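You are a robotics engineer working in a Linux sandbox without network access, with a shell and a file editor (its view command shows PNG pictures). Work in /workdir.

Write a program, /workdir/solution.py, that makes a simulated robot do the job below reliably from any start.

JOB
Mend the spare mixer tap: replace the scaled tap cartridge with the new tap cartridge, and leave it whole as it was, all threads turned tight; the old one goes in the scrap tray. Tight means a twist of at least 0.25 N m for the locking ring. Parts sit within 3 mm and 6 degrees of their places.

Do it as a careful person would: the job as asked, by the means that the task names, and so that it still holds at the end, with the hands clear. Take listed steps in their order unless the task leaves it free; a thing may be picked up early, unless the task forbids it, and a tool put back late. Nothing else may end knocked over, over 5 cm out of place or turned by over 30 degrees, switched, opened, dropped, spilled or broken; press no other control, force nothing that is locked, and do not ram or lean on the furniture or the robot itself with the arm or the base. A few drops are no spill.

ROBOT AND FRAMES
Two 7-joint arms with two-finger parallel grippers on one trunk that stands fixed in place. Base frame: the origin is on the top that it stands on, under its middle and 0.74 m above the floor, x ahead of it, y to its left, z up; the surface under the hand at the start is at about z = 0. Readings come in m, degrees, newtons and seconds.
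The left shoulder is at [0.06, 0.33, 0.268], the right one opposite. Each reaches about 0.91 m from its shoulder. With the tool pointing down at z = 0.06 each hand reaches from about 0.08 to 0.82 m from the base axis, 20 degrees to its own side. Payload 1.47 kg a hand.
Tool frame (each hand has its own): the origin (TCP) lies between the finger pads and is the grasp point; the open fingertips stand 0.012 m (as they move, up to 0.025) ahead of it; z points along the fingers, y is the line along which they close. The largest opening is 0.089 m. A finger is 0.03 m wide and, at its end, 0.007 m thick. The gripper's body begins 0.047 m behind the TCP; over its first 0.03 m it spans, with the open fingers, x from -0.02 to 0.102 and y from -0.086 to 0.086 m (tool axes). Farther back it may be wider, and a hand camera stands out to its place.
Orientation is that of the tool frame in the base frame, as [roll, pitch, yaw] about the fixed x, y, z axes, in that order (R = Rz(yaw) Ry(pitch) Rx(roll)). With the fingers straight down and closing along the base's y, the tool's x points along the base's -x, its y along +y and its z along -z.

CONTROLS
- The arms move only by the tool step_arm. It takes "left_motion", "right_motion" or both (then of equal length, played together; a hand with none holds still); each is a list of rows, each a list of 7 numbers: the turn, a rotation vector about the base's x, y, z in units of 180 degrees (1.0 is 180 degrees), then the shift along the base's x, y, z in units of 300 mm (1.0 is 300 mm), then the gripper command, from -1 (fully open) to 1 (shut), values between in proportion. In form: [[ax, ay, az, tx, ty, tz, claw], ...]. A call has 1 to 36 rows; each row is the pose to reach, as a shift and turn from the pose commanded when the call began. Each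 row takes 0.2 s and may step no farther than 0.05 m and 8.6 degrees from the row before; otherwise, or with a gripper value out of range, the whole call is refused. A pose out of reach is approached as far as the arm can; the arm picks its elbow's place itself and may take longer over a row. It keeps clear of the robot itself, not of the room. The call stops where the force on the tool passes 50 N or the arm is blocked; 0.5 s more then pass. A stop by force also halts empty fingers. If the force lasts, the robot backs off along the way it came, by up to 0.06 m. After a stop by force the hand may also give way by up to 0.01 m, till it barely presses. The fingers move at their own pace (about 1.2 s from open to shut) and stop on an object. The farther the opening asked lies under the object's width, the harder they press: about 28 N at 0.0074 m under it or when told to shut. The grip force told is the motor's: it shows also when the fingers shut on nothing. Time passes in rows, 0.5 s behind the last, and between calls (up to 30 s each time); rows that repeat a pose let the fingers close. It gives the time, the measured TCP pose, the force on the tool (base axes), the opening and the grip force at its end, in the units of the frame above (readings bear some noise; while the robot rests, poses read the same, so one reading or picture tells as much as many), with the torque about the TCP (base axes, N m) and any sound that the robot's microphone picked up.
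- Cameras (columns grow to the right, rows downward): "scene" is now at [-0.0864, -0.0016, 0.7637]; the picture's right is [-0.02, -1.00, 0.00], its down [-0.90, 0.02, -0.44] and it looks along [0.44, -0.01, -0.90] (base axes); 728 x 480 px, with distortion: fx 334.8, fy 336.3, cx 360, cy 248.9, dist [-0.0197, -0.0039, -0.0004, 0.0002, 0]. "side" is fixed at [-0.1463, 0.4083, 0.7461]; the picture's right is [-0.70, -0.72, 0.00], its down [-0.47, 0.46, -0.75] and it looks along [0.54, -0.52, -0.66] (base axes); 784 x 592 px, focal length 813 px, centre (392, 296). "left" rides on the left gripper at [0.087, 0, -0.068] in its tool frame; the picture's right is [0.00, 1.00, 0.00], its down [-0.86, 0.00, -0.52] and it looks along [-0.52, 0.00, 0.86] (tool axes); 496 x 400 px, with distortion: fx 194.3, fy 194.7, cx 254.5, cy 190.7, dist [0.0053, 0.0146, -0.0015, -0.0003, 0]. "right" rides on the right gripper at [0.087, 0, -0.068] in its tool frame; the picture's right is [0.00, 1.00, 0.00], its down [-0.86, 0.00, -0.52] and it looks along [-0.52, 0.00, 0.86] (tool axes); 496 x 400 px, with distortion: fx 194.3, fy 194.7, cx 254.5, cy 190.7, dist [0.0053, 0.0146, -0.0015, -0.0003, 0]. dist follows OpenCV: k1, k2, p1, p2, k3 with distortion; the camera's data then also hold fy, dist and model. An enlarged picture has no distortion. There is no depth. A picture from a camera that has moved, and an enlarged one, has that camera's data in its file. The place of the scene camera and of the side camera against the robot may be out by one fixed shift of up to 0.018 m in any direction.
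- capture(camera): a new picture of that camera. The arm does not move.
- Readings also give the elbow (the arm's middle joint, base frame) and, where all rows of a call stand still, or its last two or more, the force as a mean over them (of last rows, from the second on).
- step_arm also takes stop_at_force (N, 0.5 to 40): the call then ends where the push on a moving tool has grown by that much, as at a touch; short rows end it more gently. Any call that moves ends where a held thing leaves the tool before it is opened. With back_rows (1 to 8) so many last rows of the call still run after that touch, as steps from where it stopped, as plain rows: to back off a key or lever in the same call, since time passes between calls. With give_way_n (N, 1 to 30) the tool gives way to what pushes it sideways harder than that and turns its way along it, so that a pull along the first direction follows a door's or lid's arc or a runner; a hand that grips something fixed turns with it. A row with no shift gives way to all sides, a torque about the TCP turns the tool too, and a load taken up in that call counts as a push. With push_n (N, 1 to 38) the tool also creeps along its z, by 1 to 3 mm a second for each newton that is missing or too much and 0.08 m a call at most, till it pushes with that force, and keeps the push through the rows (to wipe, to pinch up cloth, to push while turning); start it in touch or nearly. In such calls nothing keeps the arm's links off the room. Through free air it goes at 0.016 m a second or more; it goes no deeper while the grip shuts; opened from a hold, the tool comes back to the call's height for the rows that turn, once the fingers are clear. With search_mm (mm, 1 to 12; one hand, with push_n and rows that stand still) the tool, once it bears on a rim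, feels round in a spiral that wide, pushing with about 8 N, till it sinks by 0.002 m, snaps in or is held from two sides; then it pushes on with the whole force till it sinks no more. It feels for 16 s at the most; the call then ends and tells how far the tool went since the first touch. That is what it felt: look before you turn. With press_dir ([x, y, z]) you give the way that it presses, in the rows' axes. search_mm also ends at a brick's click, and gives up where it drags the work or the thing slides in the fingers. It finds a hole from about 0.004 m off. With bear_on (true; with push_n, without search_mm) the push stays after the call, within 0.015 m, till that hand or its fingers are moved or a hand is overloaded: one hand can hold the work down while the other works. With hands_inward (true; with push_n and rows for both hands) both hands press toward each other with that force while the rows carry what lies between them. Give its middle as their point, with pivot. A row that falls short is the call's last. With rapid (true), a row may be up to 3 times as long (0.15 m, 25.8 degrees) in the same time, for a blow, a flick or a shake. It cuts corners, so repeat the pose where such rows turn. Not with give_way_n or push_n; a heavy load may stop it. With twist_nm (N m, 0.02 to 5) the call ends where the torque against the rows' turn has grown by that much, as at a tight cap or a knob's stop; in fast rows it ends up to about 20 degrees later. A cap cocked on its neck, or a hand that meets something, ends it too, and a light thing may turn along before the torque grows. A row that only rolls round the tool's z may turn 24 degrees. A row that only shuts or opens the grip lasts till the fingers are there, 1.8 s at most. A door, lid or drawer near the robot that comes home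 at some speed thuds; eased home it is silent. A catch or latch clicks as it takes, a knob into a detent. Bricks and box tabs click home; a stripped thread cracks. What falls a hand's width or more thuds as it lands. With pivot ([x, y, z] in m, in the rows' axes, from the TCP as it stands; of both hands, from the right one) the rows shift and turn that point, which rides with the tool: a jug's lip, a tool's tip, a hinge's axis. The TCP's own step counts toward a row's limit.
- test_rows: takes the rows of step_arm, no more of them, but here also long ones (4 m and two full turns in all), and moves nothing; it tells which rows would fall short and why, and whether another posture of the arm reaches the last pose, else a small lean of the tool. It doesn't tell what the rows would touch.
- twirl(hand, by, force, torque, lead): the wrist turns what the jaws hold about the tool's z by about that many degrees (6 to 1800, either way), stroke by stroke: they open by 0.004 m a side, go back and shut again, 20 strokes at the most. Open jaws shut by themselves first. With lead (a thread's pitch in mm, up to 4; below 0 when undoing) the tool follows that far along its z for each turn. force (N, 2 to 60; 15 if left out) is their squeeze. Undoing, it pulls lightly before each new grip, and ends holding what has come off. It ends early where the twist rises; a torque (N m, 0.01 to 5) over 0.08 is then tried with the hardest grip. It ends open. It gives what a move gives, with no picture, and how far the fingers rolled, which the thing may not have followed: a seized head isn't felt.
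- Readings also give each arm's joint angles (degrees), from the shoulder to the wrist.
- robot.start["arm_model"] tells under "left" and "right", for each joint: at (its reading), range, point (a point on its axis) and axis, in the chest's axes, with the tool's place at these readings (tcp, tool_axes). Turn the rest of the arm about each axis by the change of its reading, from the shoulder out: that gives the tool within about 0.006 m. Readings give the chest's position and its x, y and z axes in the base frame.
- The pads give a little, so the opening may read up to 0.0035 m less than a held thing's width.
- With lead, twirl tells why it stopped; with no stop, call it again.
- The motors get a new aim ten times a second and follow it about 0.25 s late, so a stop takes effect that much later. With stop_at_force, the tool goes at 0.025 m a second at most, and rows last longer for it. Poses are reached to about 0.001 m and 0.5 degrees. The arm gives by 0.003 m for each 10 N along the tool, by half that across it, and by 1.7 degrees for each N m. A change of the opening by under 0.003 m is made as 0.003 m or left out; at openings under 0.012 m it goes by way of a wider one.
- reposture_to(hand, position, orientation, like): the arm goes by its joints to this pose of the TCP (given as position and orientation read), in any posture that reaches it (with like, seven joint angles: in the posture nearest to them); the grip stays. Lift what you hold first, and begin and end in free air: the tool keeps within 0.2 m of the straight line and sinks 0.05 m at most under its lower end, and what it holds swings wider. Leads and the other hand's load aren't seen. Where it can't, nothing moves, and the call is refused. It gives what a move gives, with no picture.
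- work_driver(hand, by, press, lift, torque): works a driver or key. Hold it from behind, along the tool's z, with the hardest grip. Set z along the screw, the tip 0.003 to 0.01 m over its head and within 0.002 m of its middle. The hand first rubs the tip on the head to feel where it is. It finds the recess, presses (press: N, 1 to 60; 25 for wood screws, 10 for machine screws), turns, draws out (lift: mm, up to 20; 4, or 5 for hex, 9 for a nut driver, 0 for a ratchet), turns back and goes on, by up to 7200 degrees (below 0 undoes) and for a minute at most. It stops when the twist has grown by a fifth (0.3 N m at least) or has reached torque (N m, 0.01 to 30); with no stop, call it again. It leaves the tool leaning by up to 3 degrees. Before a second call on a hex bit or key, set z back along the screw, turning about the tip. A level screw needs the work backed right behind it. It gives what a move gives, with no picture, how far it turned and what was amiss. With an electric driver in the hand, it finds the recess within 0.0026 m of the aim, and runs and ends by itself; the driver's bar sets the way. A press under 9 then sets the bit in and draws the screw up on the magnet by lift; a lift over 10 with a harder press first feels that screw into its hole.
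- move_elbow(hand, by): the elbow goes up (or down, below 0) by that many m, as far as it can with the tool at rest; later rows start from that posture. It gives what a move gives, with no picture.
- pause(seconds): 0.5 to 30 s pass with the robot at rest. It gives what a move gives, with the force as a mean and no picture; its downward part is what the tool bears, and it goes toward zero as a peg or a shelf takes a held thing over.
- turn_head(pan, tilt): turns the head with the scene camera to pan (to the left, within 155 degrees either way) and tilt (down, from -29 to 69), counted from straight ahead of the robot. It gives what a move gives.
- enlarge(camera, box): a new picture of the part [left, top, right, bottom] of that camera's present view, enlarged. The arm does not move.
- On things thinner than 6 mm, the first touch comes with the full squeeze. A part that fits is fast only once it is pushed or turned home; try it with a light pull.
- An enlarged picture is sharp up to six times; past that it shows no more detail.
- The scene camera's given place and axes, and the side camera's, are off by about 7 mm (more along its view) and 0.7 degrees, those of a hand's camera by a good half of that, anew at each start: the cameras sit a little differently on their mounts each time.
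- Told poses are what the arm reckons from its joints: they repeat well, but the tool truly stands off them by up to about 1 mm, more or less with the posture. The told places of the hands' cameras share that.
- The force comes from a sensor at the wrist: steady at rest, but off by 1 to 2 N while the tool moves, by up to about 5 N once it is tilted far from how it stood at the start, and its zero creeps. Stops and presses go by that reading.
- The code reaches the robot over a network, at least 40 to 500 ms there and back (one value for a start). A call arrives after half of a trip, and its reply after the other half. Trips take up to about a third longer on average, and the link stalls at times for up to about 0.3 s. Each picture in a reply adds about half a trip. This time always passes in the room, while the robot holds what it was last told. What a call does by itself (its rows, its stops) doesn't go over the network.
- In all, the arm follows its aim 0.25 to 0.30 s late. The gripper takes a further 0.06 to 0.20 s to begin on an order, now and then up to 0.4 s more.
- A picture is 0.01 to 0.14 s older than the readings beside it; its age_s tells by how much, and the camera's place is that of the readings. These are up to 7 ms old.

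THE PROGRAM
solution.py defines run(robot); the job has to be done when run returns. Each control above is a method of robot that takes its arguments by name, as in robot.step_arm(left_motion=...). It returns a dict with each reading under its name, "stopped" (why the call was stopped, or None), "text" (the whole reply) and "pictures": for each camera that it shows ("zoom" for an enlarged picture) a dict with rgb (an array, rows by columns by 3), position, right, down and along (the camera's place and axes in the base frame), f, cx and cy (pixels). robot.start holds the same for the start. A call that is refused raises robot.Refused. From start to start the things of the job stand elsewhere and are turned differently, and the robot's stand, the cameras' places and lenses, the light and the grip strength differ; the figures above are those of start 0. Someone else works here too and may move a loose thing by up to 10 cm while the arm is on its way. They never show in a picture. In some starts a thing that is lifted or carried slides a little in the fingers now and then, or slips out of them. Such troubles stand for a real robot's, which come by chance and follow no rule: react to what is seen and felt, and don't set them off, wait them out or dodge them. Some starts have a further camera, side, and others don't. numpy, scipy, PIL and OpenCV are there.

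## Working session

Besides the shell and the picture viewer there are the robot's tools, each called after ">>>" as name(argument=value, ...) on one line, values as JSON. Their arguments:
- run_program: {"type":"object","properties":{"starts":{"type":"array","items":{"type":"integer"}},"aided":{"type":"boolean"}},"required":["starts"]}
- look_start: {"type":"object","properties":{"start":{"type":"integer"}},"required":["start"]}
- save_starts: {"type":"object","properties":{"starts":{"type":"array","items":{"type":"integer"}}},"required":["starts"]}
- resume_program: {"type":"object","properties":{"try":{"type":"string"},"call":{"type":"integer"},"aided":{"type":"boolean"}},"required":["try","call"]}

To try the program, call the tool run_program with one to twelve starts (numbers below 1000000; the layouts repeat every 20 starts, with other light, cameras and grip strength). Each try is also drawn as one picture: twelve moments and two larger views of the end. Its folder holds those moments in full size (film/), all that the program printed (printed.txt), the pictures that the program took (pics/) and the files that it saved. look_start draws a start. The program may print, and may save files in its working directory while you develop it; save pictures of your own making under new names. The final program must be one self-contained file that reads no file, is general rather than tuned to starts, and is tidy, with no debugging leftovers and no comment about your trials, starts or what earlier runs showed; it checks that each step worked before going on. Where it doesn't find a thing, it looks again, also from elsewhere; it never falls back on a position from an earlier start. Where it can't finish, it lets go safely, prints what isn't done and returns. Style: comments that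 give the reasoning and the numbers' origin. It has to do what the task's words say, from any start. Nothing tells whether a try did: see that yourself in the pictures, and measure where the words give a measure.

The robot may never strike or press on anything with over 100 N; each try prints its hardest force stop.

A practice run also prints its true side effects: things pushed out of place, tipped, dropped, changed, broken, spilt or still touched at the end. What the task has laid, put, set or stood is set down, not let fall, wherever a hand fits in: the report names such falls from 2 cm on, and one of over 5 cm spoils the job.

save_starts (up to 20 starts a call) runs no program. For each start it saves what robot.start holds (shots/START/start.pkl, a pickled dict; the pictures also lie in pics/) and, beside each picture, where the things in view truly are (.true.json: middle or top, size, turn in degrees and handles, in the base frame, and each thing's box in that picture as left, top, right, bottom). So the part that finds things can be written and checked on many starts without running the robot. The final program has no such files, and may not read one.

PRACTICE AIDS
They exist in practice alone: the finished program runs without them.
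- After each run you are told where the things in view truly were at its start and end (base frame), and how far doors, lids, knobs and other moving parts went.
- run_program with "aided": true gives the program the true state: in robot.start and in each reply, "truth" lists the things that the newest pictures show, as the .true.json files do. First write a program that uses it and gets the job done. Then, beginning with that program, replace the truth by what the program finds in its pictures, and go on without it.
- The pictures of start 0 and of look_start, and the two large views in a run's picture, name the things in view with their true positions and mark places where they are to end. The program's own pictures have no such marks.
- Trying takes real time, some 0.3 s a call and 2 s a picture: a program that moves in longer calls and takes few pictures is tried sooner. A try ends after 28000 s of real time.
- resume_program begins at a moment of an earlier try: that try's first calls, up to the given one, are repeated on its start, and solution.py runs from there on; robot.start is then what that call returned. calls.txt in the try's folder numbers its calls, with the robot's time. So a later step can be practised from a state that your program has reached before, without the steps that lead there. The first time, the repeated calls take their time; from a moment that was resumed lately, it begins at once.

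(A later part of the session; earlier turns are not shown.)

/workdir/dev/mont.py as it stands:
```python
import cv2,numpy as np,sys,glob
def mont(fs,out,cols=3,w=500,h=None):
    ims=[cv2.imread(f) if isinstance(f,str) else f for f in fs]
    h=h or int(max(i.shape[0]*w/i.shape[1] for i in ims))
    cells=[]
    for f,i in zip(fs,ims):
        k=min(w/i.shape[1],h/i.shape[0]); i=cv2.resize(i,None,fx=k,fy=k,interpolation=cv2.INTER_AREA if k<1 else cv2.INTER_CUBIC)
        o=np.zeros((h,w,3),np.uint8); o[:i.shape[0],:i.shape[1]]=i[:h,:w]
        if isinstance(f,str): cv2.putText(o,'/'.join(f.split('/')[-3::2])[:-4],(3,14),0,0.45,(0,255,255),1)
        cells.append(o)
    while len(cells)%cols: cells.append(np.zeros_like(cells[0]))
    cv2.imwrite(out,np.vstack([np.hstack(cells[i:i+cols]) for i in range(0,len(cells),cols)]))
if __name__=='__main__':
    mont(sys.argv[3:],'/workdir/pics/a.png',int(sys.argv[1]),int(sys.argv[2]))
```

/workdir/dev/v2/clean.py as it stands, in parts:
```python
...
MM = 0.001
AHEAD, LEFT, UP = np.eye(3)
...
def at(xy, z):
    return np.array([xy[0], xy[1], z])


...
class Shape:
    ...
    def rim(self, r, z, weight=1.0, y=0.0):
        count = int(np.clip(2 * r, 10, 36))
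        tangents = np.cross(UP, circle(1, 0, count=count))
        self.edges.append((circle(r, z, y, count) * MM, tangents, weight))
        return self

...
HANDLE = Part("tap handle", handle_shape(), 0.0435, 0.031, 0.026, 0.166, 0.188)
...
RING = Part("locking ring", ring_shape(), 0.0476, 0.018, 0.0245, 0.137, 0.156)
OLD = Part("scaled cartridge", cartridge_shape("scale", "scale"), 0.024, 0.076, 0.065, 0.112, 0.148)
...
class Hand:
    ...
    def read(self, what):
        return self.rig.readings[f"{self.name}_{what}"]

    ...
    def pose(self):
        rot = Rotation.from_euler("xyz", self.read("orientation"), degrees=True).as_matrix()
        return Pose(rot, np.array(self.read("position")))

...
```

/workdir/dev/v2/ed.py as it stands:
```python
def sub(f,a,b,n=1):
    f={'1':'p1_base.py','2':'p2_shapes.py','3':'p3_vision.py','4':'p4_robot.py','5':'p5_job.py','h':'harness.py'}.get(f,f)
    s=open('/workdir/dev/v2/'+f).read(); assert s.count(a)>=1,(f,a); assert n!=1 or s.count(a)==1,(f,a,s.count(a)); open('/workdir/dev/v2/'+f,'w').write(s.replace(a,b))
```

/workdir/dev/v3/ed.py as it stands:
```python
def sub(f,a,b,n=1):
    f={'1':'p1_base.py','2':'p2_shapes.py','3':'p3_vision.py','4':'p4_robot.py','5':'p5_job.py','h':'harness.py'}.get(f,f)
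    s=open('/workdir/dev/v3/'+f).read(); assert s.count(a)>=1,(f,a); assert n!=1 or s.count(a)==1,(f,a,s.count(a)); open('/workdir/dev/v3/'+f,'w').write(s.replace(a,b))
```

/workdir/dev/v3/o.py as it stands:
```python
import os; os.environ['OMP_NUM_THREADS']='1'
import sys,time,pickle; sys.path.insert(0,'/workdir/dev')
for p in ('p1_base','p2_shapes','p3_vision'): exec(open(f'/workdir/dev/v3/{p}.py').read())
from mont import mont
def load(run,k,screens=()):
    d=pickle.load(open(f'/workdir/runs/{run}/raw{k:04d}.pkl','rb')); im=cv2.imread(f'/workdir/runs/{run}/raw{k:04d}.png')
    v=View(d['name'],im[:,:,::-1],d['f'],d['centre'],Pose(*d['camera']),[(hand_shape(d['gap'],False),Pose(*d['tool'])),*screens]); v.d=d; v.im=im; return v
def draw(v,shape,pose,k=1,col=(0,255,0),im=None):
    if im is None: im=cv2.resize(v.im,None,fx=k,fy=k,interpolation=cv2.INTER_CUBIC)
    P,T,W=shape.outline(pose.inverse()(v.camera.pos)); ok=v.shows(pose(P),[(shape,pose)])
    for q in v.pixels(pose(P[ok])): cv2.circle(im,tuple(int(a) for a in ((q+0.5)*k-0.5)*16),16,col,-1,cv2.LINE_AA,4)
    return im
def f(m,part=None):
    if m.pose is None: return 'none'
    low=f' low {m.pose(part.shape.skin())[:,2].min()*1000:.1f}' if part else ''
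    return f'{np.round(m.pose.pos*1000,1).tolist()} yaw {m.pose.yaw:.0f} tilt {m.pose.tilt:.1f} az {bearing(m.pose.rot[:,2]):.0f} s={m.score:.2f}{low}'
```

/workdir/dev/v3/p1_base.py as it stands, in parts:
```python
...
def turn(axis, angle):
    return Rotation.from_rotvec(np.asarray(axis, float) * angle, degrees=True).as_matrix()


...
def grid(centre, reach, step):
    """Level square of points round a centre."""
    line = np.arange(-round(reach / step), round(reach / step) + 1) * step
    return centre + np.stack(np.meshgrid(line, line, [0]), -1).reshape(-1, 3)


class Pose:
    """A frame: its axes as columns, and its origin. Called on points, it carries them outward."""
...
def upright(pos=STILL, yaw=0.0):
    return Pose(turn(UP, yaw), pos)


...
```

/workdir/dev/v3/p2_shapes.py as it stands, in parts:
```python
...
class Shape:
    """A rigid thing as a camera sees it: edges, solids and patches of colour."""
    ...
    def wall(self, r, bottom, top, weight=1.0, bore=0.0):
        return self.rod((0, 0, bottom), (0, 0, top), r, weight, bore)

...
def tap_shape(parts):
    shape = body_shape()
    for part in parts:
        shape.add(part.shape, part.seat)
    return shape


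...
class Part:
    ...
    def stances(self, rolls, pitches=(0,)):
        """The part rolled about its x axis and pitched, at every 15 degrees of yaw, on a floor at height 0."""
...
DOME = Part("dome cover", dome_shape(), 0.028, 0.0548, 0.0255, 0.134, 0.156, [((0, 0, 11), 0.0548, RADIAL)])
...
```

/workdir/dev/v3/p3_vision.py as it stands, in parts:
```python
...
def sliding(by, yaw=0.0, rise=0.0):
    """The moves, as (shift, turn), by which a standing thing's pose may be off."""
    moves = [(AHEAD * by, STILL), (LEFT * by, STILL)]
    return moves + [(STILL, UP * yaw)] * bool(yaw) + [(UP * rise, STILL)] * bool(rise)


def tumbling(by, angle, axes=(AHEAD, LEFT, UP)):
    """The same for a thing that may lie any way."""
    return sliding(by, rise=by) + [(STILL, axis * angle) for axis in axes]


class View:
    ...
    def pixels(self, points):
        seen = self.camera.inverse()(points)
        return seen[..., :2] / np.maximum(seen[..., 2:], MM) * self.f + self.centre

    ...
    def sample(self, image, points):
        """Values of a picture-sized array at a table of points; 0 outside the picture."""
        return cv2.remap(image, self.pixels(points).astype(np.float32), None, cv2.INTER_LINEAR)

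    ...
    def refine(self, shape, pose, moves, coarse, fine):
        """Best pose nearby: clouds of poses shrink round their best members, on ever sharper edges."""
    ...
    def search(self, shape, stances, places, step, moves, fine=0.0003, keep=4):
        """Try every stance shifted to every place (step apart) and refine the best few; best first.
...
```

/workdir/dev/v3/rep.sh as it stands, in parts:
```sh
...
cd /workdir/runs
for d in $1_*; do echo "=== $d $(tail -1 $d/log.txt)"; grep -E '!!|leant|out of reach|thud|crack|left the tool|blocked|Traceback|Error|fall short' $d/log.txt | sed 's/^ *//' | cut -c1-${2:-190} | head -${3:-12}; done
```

View /workdir/pics/a.png

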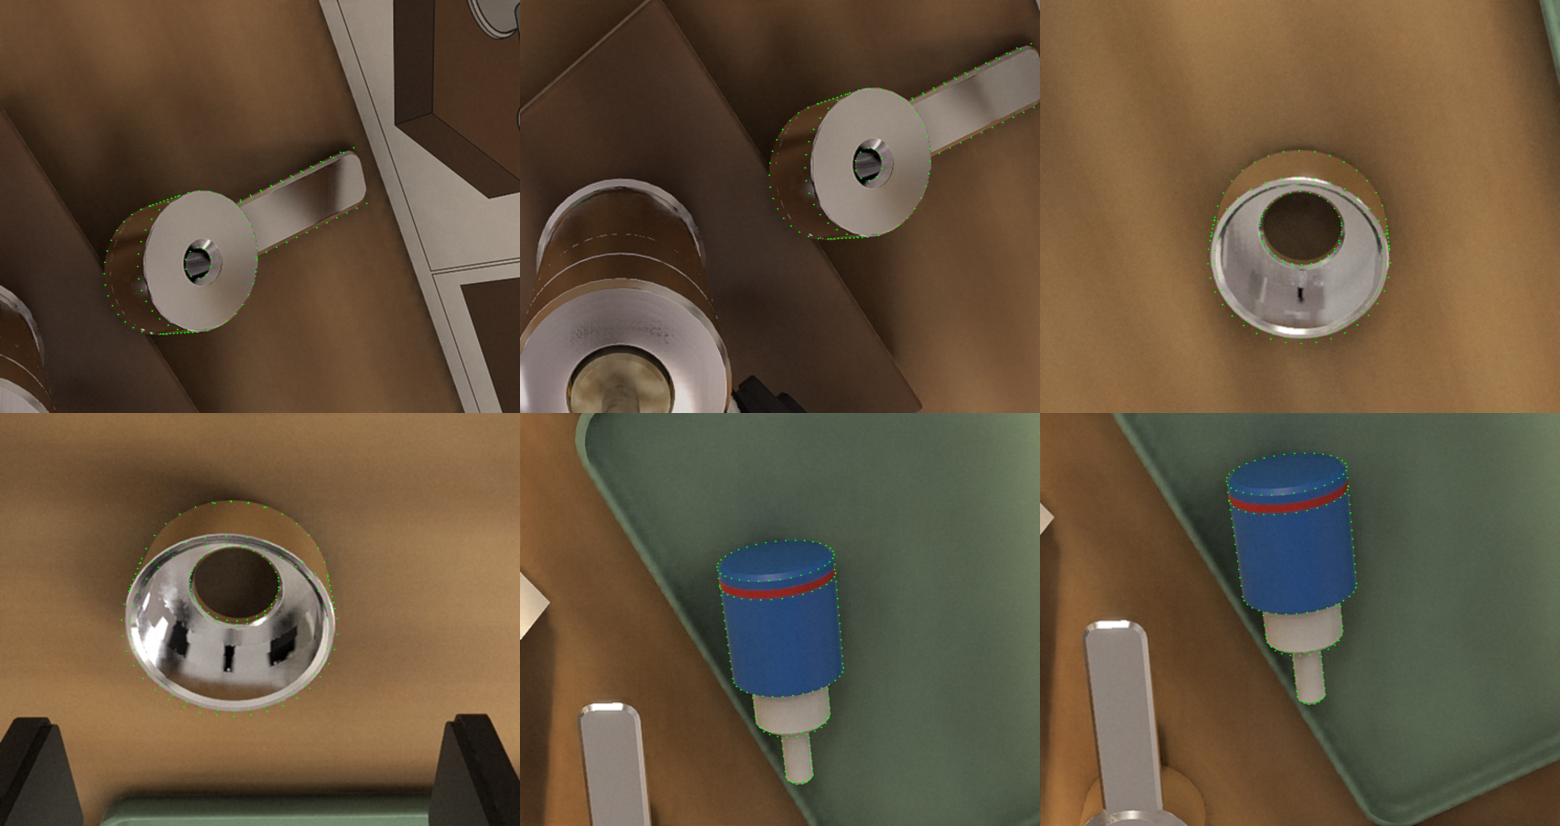

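```bash
cd /workdir/dev/v3; cat > /tmp/c.py <<'EOF'
exec(open('/workdir/dev/v3/o.py').read())
ims=[]
def rect(v,pose,z,R=32,k=8):
    l=np.arange(-R,R,1/k); P=np.stack(np.meshgrid(l,l,[z]),-1)[:,:,0]*MM
    return cv2.remap(v.im,v.pixels(pose(P)).astype(np.float32),None,cv2.INTER_CUBIC)
def prof(v,pose,z,r0,r1):
    r=np.arange(r0,r1,0.1); a=np.radians(np.arange(0,360,2)); P=np.stack([np.outer(np.cos(a),r),np.outer(np.sin(a),r),np.full((len(a),len(r)),z)],-1)*MM
    I=v.sample(np.log(v.rgb+20),pose(P)); g=np.linalg.norm(np.gradient(I,axis=1),axis=-1).mean(0)
    pk=[i for i in range(1,len(g)-1) if g[i]>g[i-1] and g[i]>=g[i+1]]
    return [(round(r[i],1),round(float(g[i]),3)) for i in pk if g[i]>0.012]
S=Shape().wall(27.5,0,22.8,0.5,bore=25).rim(26.6,0).rim(27.5,22.8,0.5).rim(13.1,27)
for k in (358,362):
    v=load('023_start38',k); p=Pose(turn(AHEAD,180),np.array([0.5435,0.3495,0.028]))
    m=v.refine(S,p,sliding(0.001),0.001,0.0003); print(f(m)); print(prof(v,m.pose,0,22,30),prof(v,m.pose,27.6,10,16),prof(v,m.pose,25.5,10,16)); ims.append(rect(v,m.pose,0))
v=load('023_start36',98); r=v.search(HANDLE.shape,HANDLE.stances(np.arange(135,230,22.5),(-20,0,20)),grid(np.array([0.445,0.06,0]),0.02,0.004),0.004,tumbling(0.002,8),keep=4)[0]; print(f(r))
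print(prof(v,r.pose,0,2,25)); ims.append(rect(v,r.pose,0))
mont(ims,'/workdir/pics/a.png',3,512)
EOF
python3 /tmp/c.py
```

```text
[542.0, 350.8, 28.0] yaw 0 tilt 180.0 az -90 s=0.75
[(np.float64(22.9), 0.041), (np.float64(23.8), 0.039), (np.float64(26.5), 0.117), (np.float64(27.9), 0.052), (np.float64(28.4), 0.051)] [(np.float64(10.4), 0.012), (np.float64(12.6), 0.116), (np.float64(13.5), 0.095), (np.float64(14.6), 0.03), (np.float64(15.3), 0.025), (np.float64(15.5), 0.025), (np.float64(15.8), 0.023)] [(np.float64(11.2), 0.033), (np.float64(11.8), 0.029), (np.float64(12.9), 0.137), (np.float64(13.8), 0.102), (np.float64(14.7), 0.018), (np.float64(15.6), 0.014)]
[541.7, 350.0, 28.0] yaw 0 tilt 180.0 az -90 s=0.63
[(np.float64(22.4), 0.072), (np.float64(23.3), 0.04), (np.float64(24.1), 0.04), (np.float64(25.0), 0.054), (np.float64(25.5), 0.053), (np.float64(26.2), 0.082), (np.float64(26.8), 0.08), (np.float64(27.4), 0.061), (np.float64(27.8), 0.059), (np.float64(28.3), 0.076), (np.float64(28.7), 0.054)] [(np.float64(10.3), 0.015), (np.float64(10.7), 0.016), (np.float64(12.6), 0.1), (np.float64(13.0), 0.105), (np.float64(13.8), 0.121), (np.float64(15.4), 0.036)] [(np.float64(10.5), 0.047), (np.float64(11.7), 0.031), (np.float64(12.8), 0.107), (np.float64(13.1), 0.111), (np.float64(13.7), 0.117), (np.float64(15.7), 0.019)]
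[415.7, 73.8, 60.2] yaw -12 tilt 158.9 az -170 s=0.72
[(np.float64(2.5), 0.062), (np.float64(3.4), 0.144), (np.float64(3.9), 0.101), (np.float64(4.6), 0.283), (np.float64(5.7), 0.159), (np.float64(7.0), 0.022), (np.float64(8.2), 0.024), (np.float64(8.7), 0.017), (np.float64(8.9), 0.015), (np.float64(19.7), 0.033), (np.float64(20.4), 0.064), (np.float64(20.7), 0.06), (np.float64(22.2), 0.097), (np.float64(23.6), 0.014)]
```

View /workdir/pics/a.png

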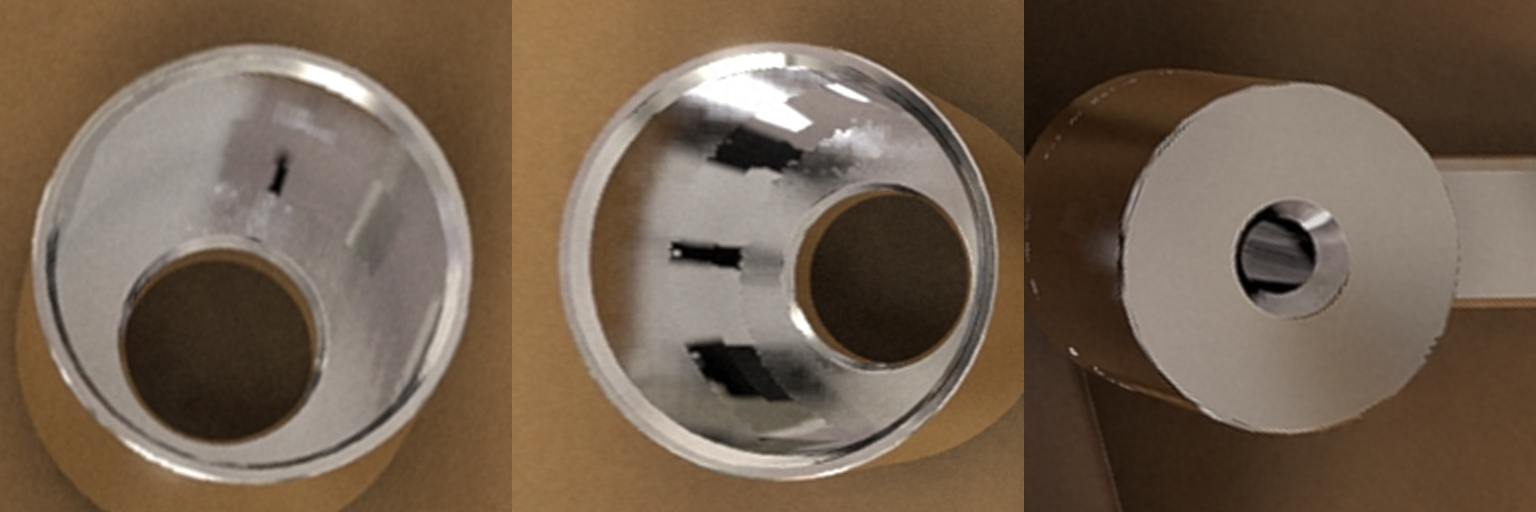

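```bash
cd /workdir/dev/v3; python3 - <<'EOF'
from ed import sub
sub('2',"shape.rim(22, 0, 0.5).rim(22, 27.4).rim(18.6, 31).rim(4.8, 0, 1.5)","shape.rim(21.7, 0.2, 0.5).rim(22, 27.4).rim(18.6, 31).rim(7.3, 0, 1.5)")
sub('2',"shape = Shape().wall(27.5, 0, 22.8, 0.5, bore=25.5)","shape = Shape().wall(27.5, 0, 22.8, 0.5, bore=24.5)")
sub('2',"""    shape.rim(27.5, 0, 0.5).rim(27.5, 22.8, 0.5).rim(26.1, 26).rim(13.1, 27.6, 1.5)
    shape.rim(25.5, 0).rim(13.1, 25.5)
""","""    shape.rim(27.4, 0.2, 0.6).rim(27.5, 22.8, 0.5).rim(26.1, 26).rim(13.1, 27.6, 1.5).rim(13.1, 25.8)
""")
EOF
cat > /tmp/c.py <<'EOF'
exec(open('/workdir/dev/v3/o.py').read())
ims=[]
for run,spot,zs,P in (('023_start36',(0.445,0.06,0),(97,98,99),HANDLE),('023_start38',(0.54,0.35,0),(358,362,374,386),DOME)):
    for z in zs:
        v=load(run,z); t=time.time()
        r=v.search(P.shape,P.stances(np.arange(0,360,22.5),(-20,0,20)),grid(np.array(spot),0.02,0.004),0.004,tumbling(0.002,8),keep=8)
        print(' zoom',z,f'{time.time()-t:.1f}s'); [print('    ',f(m,P)) for m in r[:2]]
        if P is DOME: print('   upright',f(v.search(P.shape,[upright()],grid(np.array(spot),0.02,0.004),0.004,sliding(0.002))[0]))
EOF
python3 /tmp/c.py; grep -n -B2 -A30 -m1 'left the fingers' /workdir/runs/023_start26/log.txt | grep -v ' \. ' | cut -c1-130
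```

```text
 zoom 97 5.0s
     [416.7, 74.0, 61.9] yaw -13 tilt 155.8 az -174 s=0.70 low -1.5
     [416.7, 73.9, 61.7] yaw -53 tilt 155.8 az -174 s=0.53 low 11.0
 zoom 98 4.7s
     [416.7, 73.9, 61.5] yaw -13 tilt 155.8 az -173 s=0.79 low -1.8
     [416.7, 73.9, 61.7] yaw 14 tilt 155.7 az -174 s=0.64 low -2.5
 zoom 99 5.0s
     [416.6, 74.0, 62.2] yaw -13 tilt 156.0 az -173 s=0.70 low -1.0
     [416.6, 74.1, 62.6] yaw -51 tilt 156.1 az -173 s=0.52 low 11.5
 zoom 358 0.8s
     [541.5, 349.8, 28.0] yaw 115 tilt 177.8 az 55 s=0.87 low -0.3
     [541.5, 349.7, 28.0] yaw 4 tilt 177.8 az 59 s=0.86 low -0.3
   upright [538.1, 341.1, 0.0] yaw 0 tilt 0.0 az 0 s=0.40
 zoom 362 0.8s
     [543.1, 349.4, 28.2] yaw -0 tilt 179.7 az 85 s=0.79 low 0.4
     [543.1, 349.4, 28.2] yaw -179 tilt 179.6 az 102 s=0.79 low 0.4
   upright [540.5, 351.1, 0.0] yaw 0 tilt 0.0 az 0 s=0.24
 zoom 374 0.8s
     [542.8, 349.6, 28.3] yaw 1 tilt 179.7 az 111 s=0.80 low 0.6
     [542.8, 349.6, 28.2] yaw 151 tilt 179.7 az 127 s=0.80 low 0.5
   upright [540.4, 351.7, 0.0] yaw 0 tilt 0.0 az 0 s=0.23
 zoom 386 0.8s
     [542.9, 349.1, 28.2] yaw 3 tilt 179.5 az 99 s=0.81 low 0.4
     [542.9, 349.1, 28.2] yaw -177 tilt 179.6 az 104 s=0.80 low 0.5
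   upright [540.7, 351.2, 0.0] yaw 0 tilt 0.0 az 0 s=0.23
346-  # 202 step_arm ['stopped in row 5 (left hand): the held thing left the tool; the commanded pose is now the measured one']
347:  !! Mishap: the locking ring left the fingers | at (407.0,118.4,243.5|88.5,0.3) gap 0.0
348-202 regroup(locking ring)
352-  205 find_tap()
353-    205 seek([Shape,Shape],[9],[0.406, 0.119, 0.0],[tap],0.25)
357-      ~ v0210 search <(406.0,118.4,0.0|-91.0,0.0) s=0.27> 2nd 0.23 1.8s
358-      ~ v0210 search <(406.0,117.9,0.0|-91.3,0.0) s=0.46> 2nd 0.08 2.0s
359-      ~ v0211 refine <(406.0,118.1,0.0|-91.3,0.0) s=0.50>
360-      -> (406.0,118.1,0.0|-91.3,0.0)
361-    ->  (406.0,118.1,0.0|-91.3,0.0)
364-  214 measure_on_tap(locking ring)
365-    214 measure_tap()
366-      ~ v0215 search <(406.6,119.2,0.0|-91.3,0.0) s=0.52> 2nd 0.06 0.3s
367-      -> View (406.6,119.2,0.0|-91.3,0.0)
368-    ~ v0215 search <(406.6,119.2,148.5|-91.3,0.0) s=0.36> 2nd 0.27 0.1s
369-    -> <(406.6,119.2,148.5|-91.3,0.0) s=0.36>
370-215 take_off(locking ring)
371-  215 hold_tap()
372-  215 grip_on_tap(locking ring,-120)
373-    215 choose([[(406.6,119.2,161.5|-151.3,0.0),0.009852]],0.0656,Room)
375-      -> (406.6,119.2,161.5|-151.3,0.0)
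377-    218 measure_on_tap(locking ring)
```

```bash
cd /workdir/dev/v3; grep -n -B3 -A26 -m1 'left the tool' /workdir/runs/023_start26/log.txt | grep -v ' \. ' | cut -c1-130 | tail -22
cat > /tmp/c.py <<'EOF'
exec(open('/workdir/dev/v3/o.py').read())
ims=[]
import glob,re
log=open('/workdir/runs/023_start26/log.txt').read()
ks=[int(k) for k in re.findall(r'~ v(\d+) search <\(40\d\.\d,11\d\.\d,1[3-6]\d',log)]; print(ks)
tap=upright(np.array([0.4066,0.1192,0]),-91.3)
for z in [k for k in ks if 145<k<230]:
    P=RING; v=load('023_start26',z,[(tap_shape([OLD]),tap)]); t=time.time()
    pl=np.vstack([grid(at(tap.pos,h),0.012,0.004) for h in np.arange(0.136,0.19,0.004)])
    r=v.search(P.shape,P.stances((0,15,30,45)),pl,0.004,tumbling(0.002,6),keep=8)
    print(' zoom',z,f'{time.time()-t:.1f}s'); [print('    ',f(m,P)) for m in r[:2]]
    ims.append(draw(v,P.shape,r[0].pose,2))
mont(ims[:6],'/workdir/pics/a.png',3,500)
EOF
python3 /tmp/c.py
```

```text
346:  # 202 step_arm ['stopped in row 5 (left hand): the held thing left the tool; the commanded pose is now the measured one']
347-  !! Mishap: the locking ring left the fingers | at (407.0,118.4,243.5|88.5,0.3) gap 0.0
348-202 regroup(locking ring)
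352-  205 find_tap()
353-    205 seek([Shape,Shape],[9],[0.406, 0.119, 0.0],[tap],0.25)
357-      ~ v0210 search <(406.0,118.4,0.0|-91.0,0.0) s=0.27> 2nd 0.23 1.8s
358-      ~ v0210 search <(406.0,117.9,0.0|-91.3,0.0) s=0.46> 2nd 0.08 2.0s
359-      ~ v0211 refine <(406.0,118.1,0.0|-91.3,0.0) s=0.50>
360-      -> (406.0,118.1,0.0|-91.3,0.0)
361-    ->  (406.0,118.1,0.0|-91.3,0.0)
364-  214 measure_on_tap(locking ring)
365-    214 measure_tap()
366-      ~ v0215 search <(406.6,119.2,0.0|-91.3,0.0) s=0.52> 2nd 0.06 0.3s
367-      -> View (406.6,119.2,0.0|-91.3,0.0)
368-    ~ v0215 search <(406.6,119.2,148.5|-91.3,0.0) s=0.36> 2nd 0.27 0.1s
369-    -> <(406.6,119.2,148.5|-91.3,0.0) s=0.36>
370-215 take_off(locking ring)
371-  215 hold_tap()
372-  215 grip_on_tap(locking ring,-120)
[31, 35, 40, 57, 86, 114, 162, 166, 177, 181, 192, 196, 215, 219, 230, 234, 406, 464, 512, 576]
 zoom 162 0.8s
     [406.0, 119.6, 150.2] yaw -4 tilt 14.3 az -40 s=0.68 low 144.2
     [405.8, 119.4, 150.8] yaw -4 tilt 14.5 az -40 s=0.68 low 144.8
 zoom 166 0.8s
     [406.1, 119.2, 150.6] yaw -45 tilt 13.8 az -40 s=0.67 low 144.9
     [405.8, 119.3, 151.0] yaw -44 tilt 14.2 az -40 s=0.66 low 145.1
 zoom 177 0.8s
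     [405.9, 119.7, 150.6] yaw -99 tilt 14.2 az -41 s=0.70 low 144.7
     [405.9, 119.7, 150.5] yaw 52 tilt 14.3 az -41 s=0.68 low 144.6
 zoom 181 0.8s
     [405.9, 119.1, 150.7] yaw -44 tilt 13.5 az -40 s=0.69 low 145.2
     [405.9, 119.2, 150.8] yaw -45 tilt 13.7 az -40 s=0.69 low 145.1
 zoom 192 0.8s
     [406.0, 119.9, 150.5] yaw -98 tilt 14.8 az -43 s=0.69 low 144.4
     [406.1, 119.9, 150.4] yaw 43 tilt 14.6 az -42 s=0.67 low 144.4
 zoom 196 0.7s
     [405.6, 119.2, 150.4] yaw -45 tilt 13.6 az -41 s=0.70 low 144.8
     [405.6, 119.1, 150.6] yaw -46 tilt 13.5 az -40 s=0.69 low 145.0
 zoom 215 0.7s
     [406.7, 119.5, 150.7] yaw 53 tilt 12.3 az -107 s=0.69 low 145.6
     [406.7, 119.5, 150.8] yaw 0 tilt 12.2 az -106 s=0.68 low 145.7
 zoom 219 0.8s
     [406.8, 119.6, 150.6] yaw -7 tilt 12.9 az -105 s=0.70 low 145.2
     [406.8, 119.6, 150.8] yaw 156 tilt 13.2 az -105 s=0.70 low 145.3
```

View /workdir/pics/a.png

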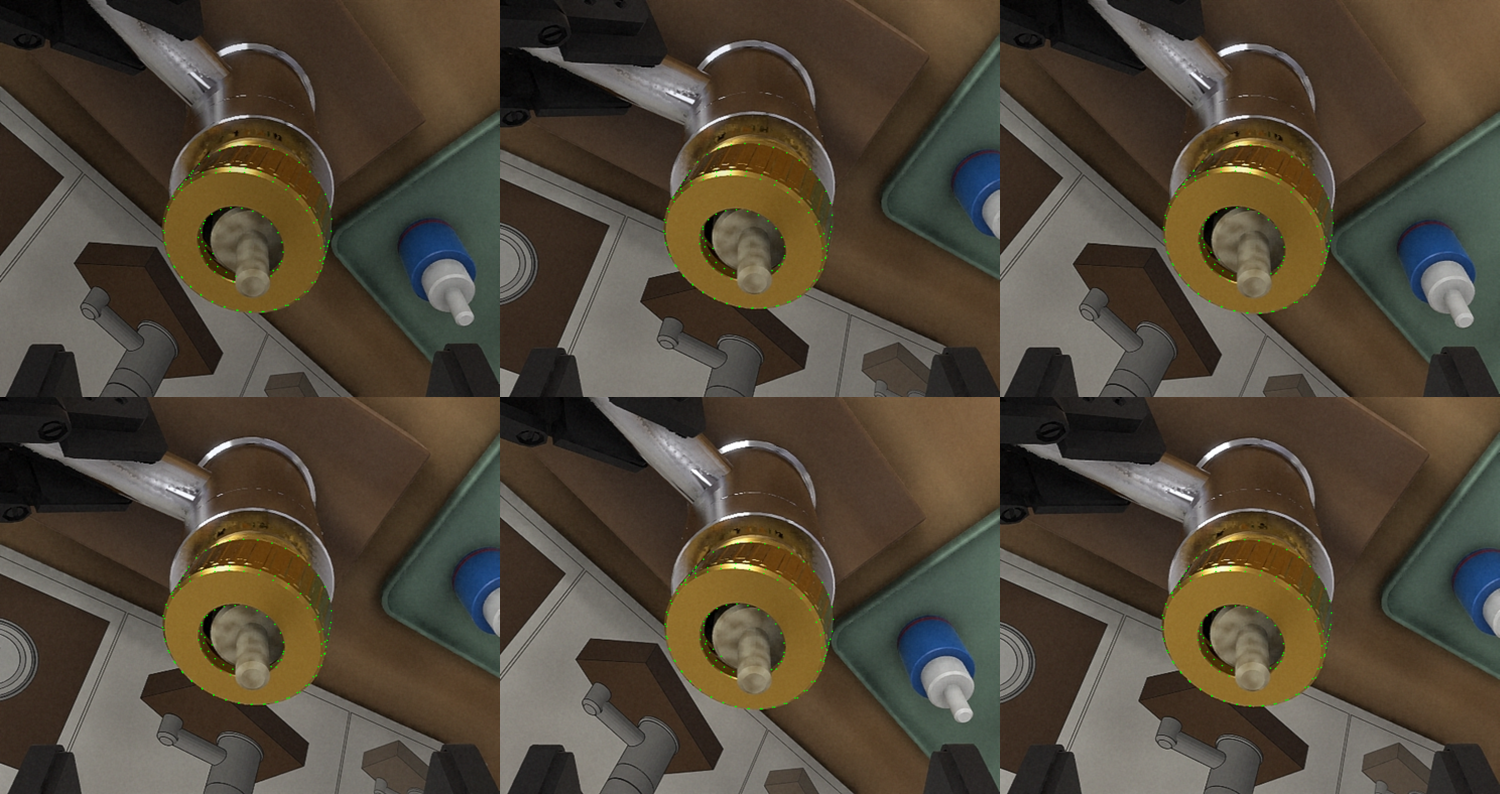

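```bash
cd /workdir; for s in 21 27 33 39; do grep ' r (' runs/023_start$s/log.txt | sed 's/^ *//; s/F=.*q=/q=/' | awk 'NR<=7 && NR>=3 || NR>=12 && /\(33.\..,-4/' | head -7; echo; done; python3 - <<'EOF'
import pickle,glob
d=pickle.load(open(sorted(glob.glob('/workdir/shots/*/start.pkl'))[0],'rb'))
for h in ('left','right'):
    m=d['arm_model'][h]; print(h,[(j['range']) for j in (m['joints'] if isinstance(m,dict) and 'joints' in m else m)])
EOF
grep -h ' l (' runs/023_start*/log.txt | sed 's/.*q=//' | python3 -c "
import sys,numpy as np
q=np.array([eval(l) for l in sys.stdin]); print(q.min(0),q.max(0),np.percentile(q,[5,50,95],axis=0))"; cat runs/024*/printed.txt | head -30 | cut -c1-170
```

```text
. 44 r (344.8,-325.5,360.0|-6.5,0.2) q=[-21, -38, 14, 127, 9, 90, -3]
. 45 r (360.1,-199.8,360.0|-99.0,0.4) q=[-44, -46, 42, 120, 29, 97, 90]
. 47 r (262.7,-28.6,284.2|-137.7,49.9) q=[-24, -70, 40, 158, 86, 94, 116]
. 49 r (280.9,24.4,123.6|-137.7,50.3) q=[4, -13, 45, 156, 108, 39, 81]
. 50 r (282.1,62.5,92.1|-137.6,49.8) q=[5, 4, 50, 148, 118, 27, 67]
. 196 r (330.1,-449.8,359.2|86.0,0.6) q=[44, -53, -38, 124, -30, 101, -74]

. 44 r (345.1,-324.8,359.3|-0.4,0.5) q=[2, -37, -1, 128, -1, 90, 2]
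. 45 r (359.8,-200.2,360.3|-86.7,0.3) q=[-16, -34, 28, 122, 15, 89, 94]
. 47 r (295.4,-195.8,284.7|-125.5,50.1) q=[-17, -39, 5, 150, 47, 94, 91]
. 49 r (302.3,-140.0,123.5|-125.4,50.2) q=[-10, -17, 17, 162, 65, 64, 73]
. 50 r (295.2,-103.1,92.4|-125.3,50.1) q=[-5, -10, 23, 162, 76, 56, 69]

. 44 r (345.4,-324.7,359.8|-4.5,0.2) q=[5, -37, -3, 128, -2, 90, 8]
. 45 r (359.7,-199.8,360.2|-95.1,0.0) q=[-13, -33, 25, 122, 14, 89, 104]
. 48 r (235.6,-137.3,281.7|-141.1,53.0) q=[-10, -59, 6, 164, 56, 93, 114]
. 50 r (230.2,-78.4,122.3|-141.4,53.0) q=[17, -31, 13, 175, 86, 54, 90]
. 51 r (224.7,-38.2,92.0|-141.4,52.9) q=[22, -17, 20, 170, 103, 48, 79]
. 194 r (330.2,-449.8,359.8|85.8,0.2) q=[59, -64, -41, 122, -38, 110, -62]

. 44 r (360.3,-199.7,359.6|-76.8,0.1) q=[-16, -34, 28, 122, 15, 89, 84]
. 46 r (288.5,-95.9,285.0|-115.1,49.7) q=[-12, -35, 20, 146, 58, 90, 93]
. 48 r (284.7,-37.8,122.6|-115.4,50.1) q=[-7, -9, 35, 154, 73, 59, 76]
. 49 r (272.1,-2.8,92.8|-115.5,50.0) q=[-2, -1, 40, 152, 82, 48, 72]
. 50 r (270.9,-3.1,91.7|-115.5,49.9) q=[-2, -1, 40, 153, 82, 48, 72]

[-149  -82  -96   48  -90   21 -154] [ 90  94 167 163  67 147 175] [[ -90.  -56.  -31.  112.  -46.   38. -124.]
 [  14.  -14.   29.  144.    1.   65.    9.]
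 [  71.   61.  147.  159.   39.   89.  134.]]
left [(-180, 'ok'), (-150, 'ok'), (-120, 'ok'), (-90, 'ok'), (-60, 'ok'), (-30, 'ok'), (0, 'ok'), (30, 'ok'), (60, 'ok'), (90, 'ok'), (120, 'ok'), (150, 'ok')]
right [(-180, 'ok'), (-150, 'ok'), (-120, 'ok'), (-90, 'ok'), (-60, 'ok'), (-30, 'ok'), (0, 'ok'), (30, 'ok'), (60, 'ok'), (90, 'ok'), (120, 'ok'), (150, 'ok')]
left [0.331 0.013 0.37 ] [ 0. -1.  0.] [38.5, -32.2, -16.6, 155.2, 97.4, 65.2, -37.5]
right [ 0.33  -0.12   0.371] [-0.  1.  0.] [-53.0, -41.1, 34.1, 157.0, 93.8, 123.3, 54.8]
0.06 [ 0.3297 -0.0595  0.3699] [ 0.7 -0.1  0.1] []
0.04 [ 0.33   -0.0404  0.3702] [0.8 0.2 0.5] []
0.03 [ 0.3303 -0.0295  0.3703] [0.9 0.1 0.3] []
0.02 [ 0.3293 -0.0202  0.3699] [0.8 0.1 0.2] []
0.012 [ 0.3307 -0.0123  0.3698] [0.7 0.  0.3] []
0.005 [ 0.3295 -0.0046  0.3705] [0.6 0.3 0.5] []
0.0548 0.0548 [1.  0.1 0.3] []
0.048 0.048 [0.8 0.1 0.1] []
[ 0.3301 -0.1001  0.3699]Traceback (most recent call last):
  File "<stdin>", line 4, in <module>
TypeError: string indices must be integers, not 'str'
```

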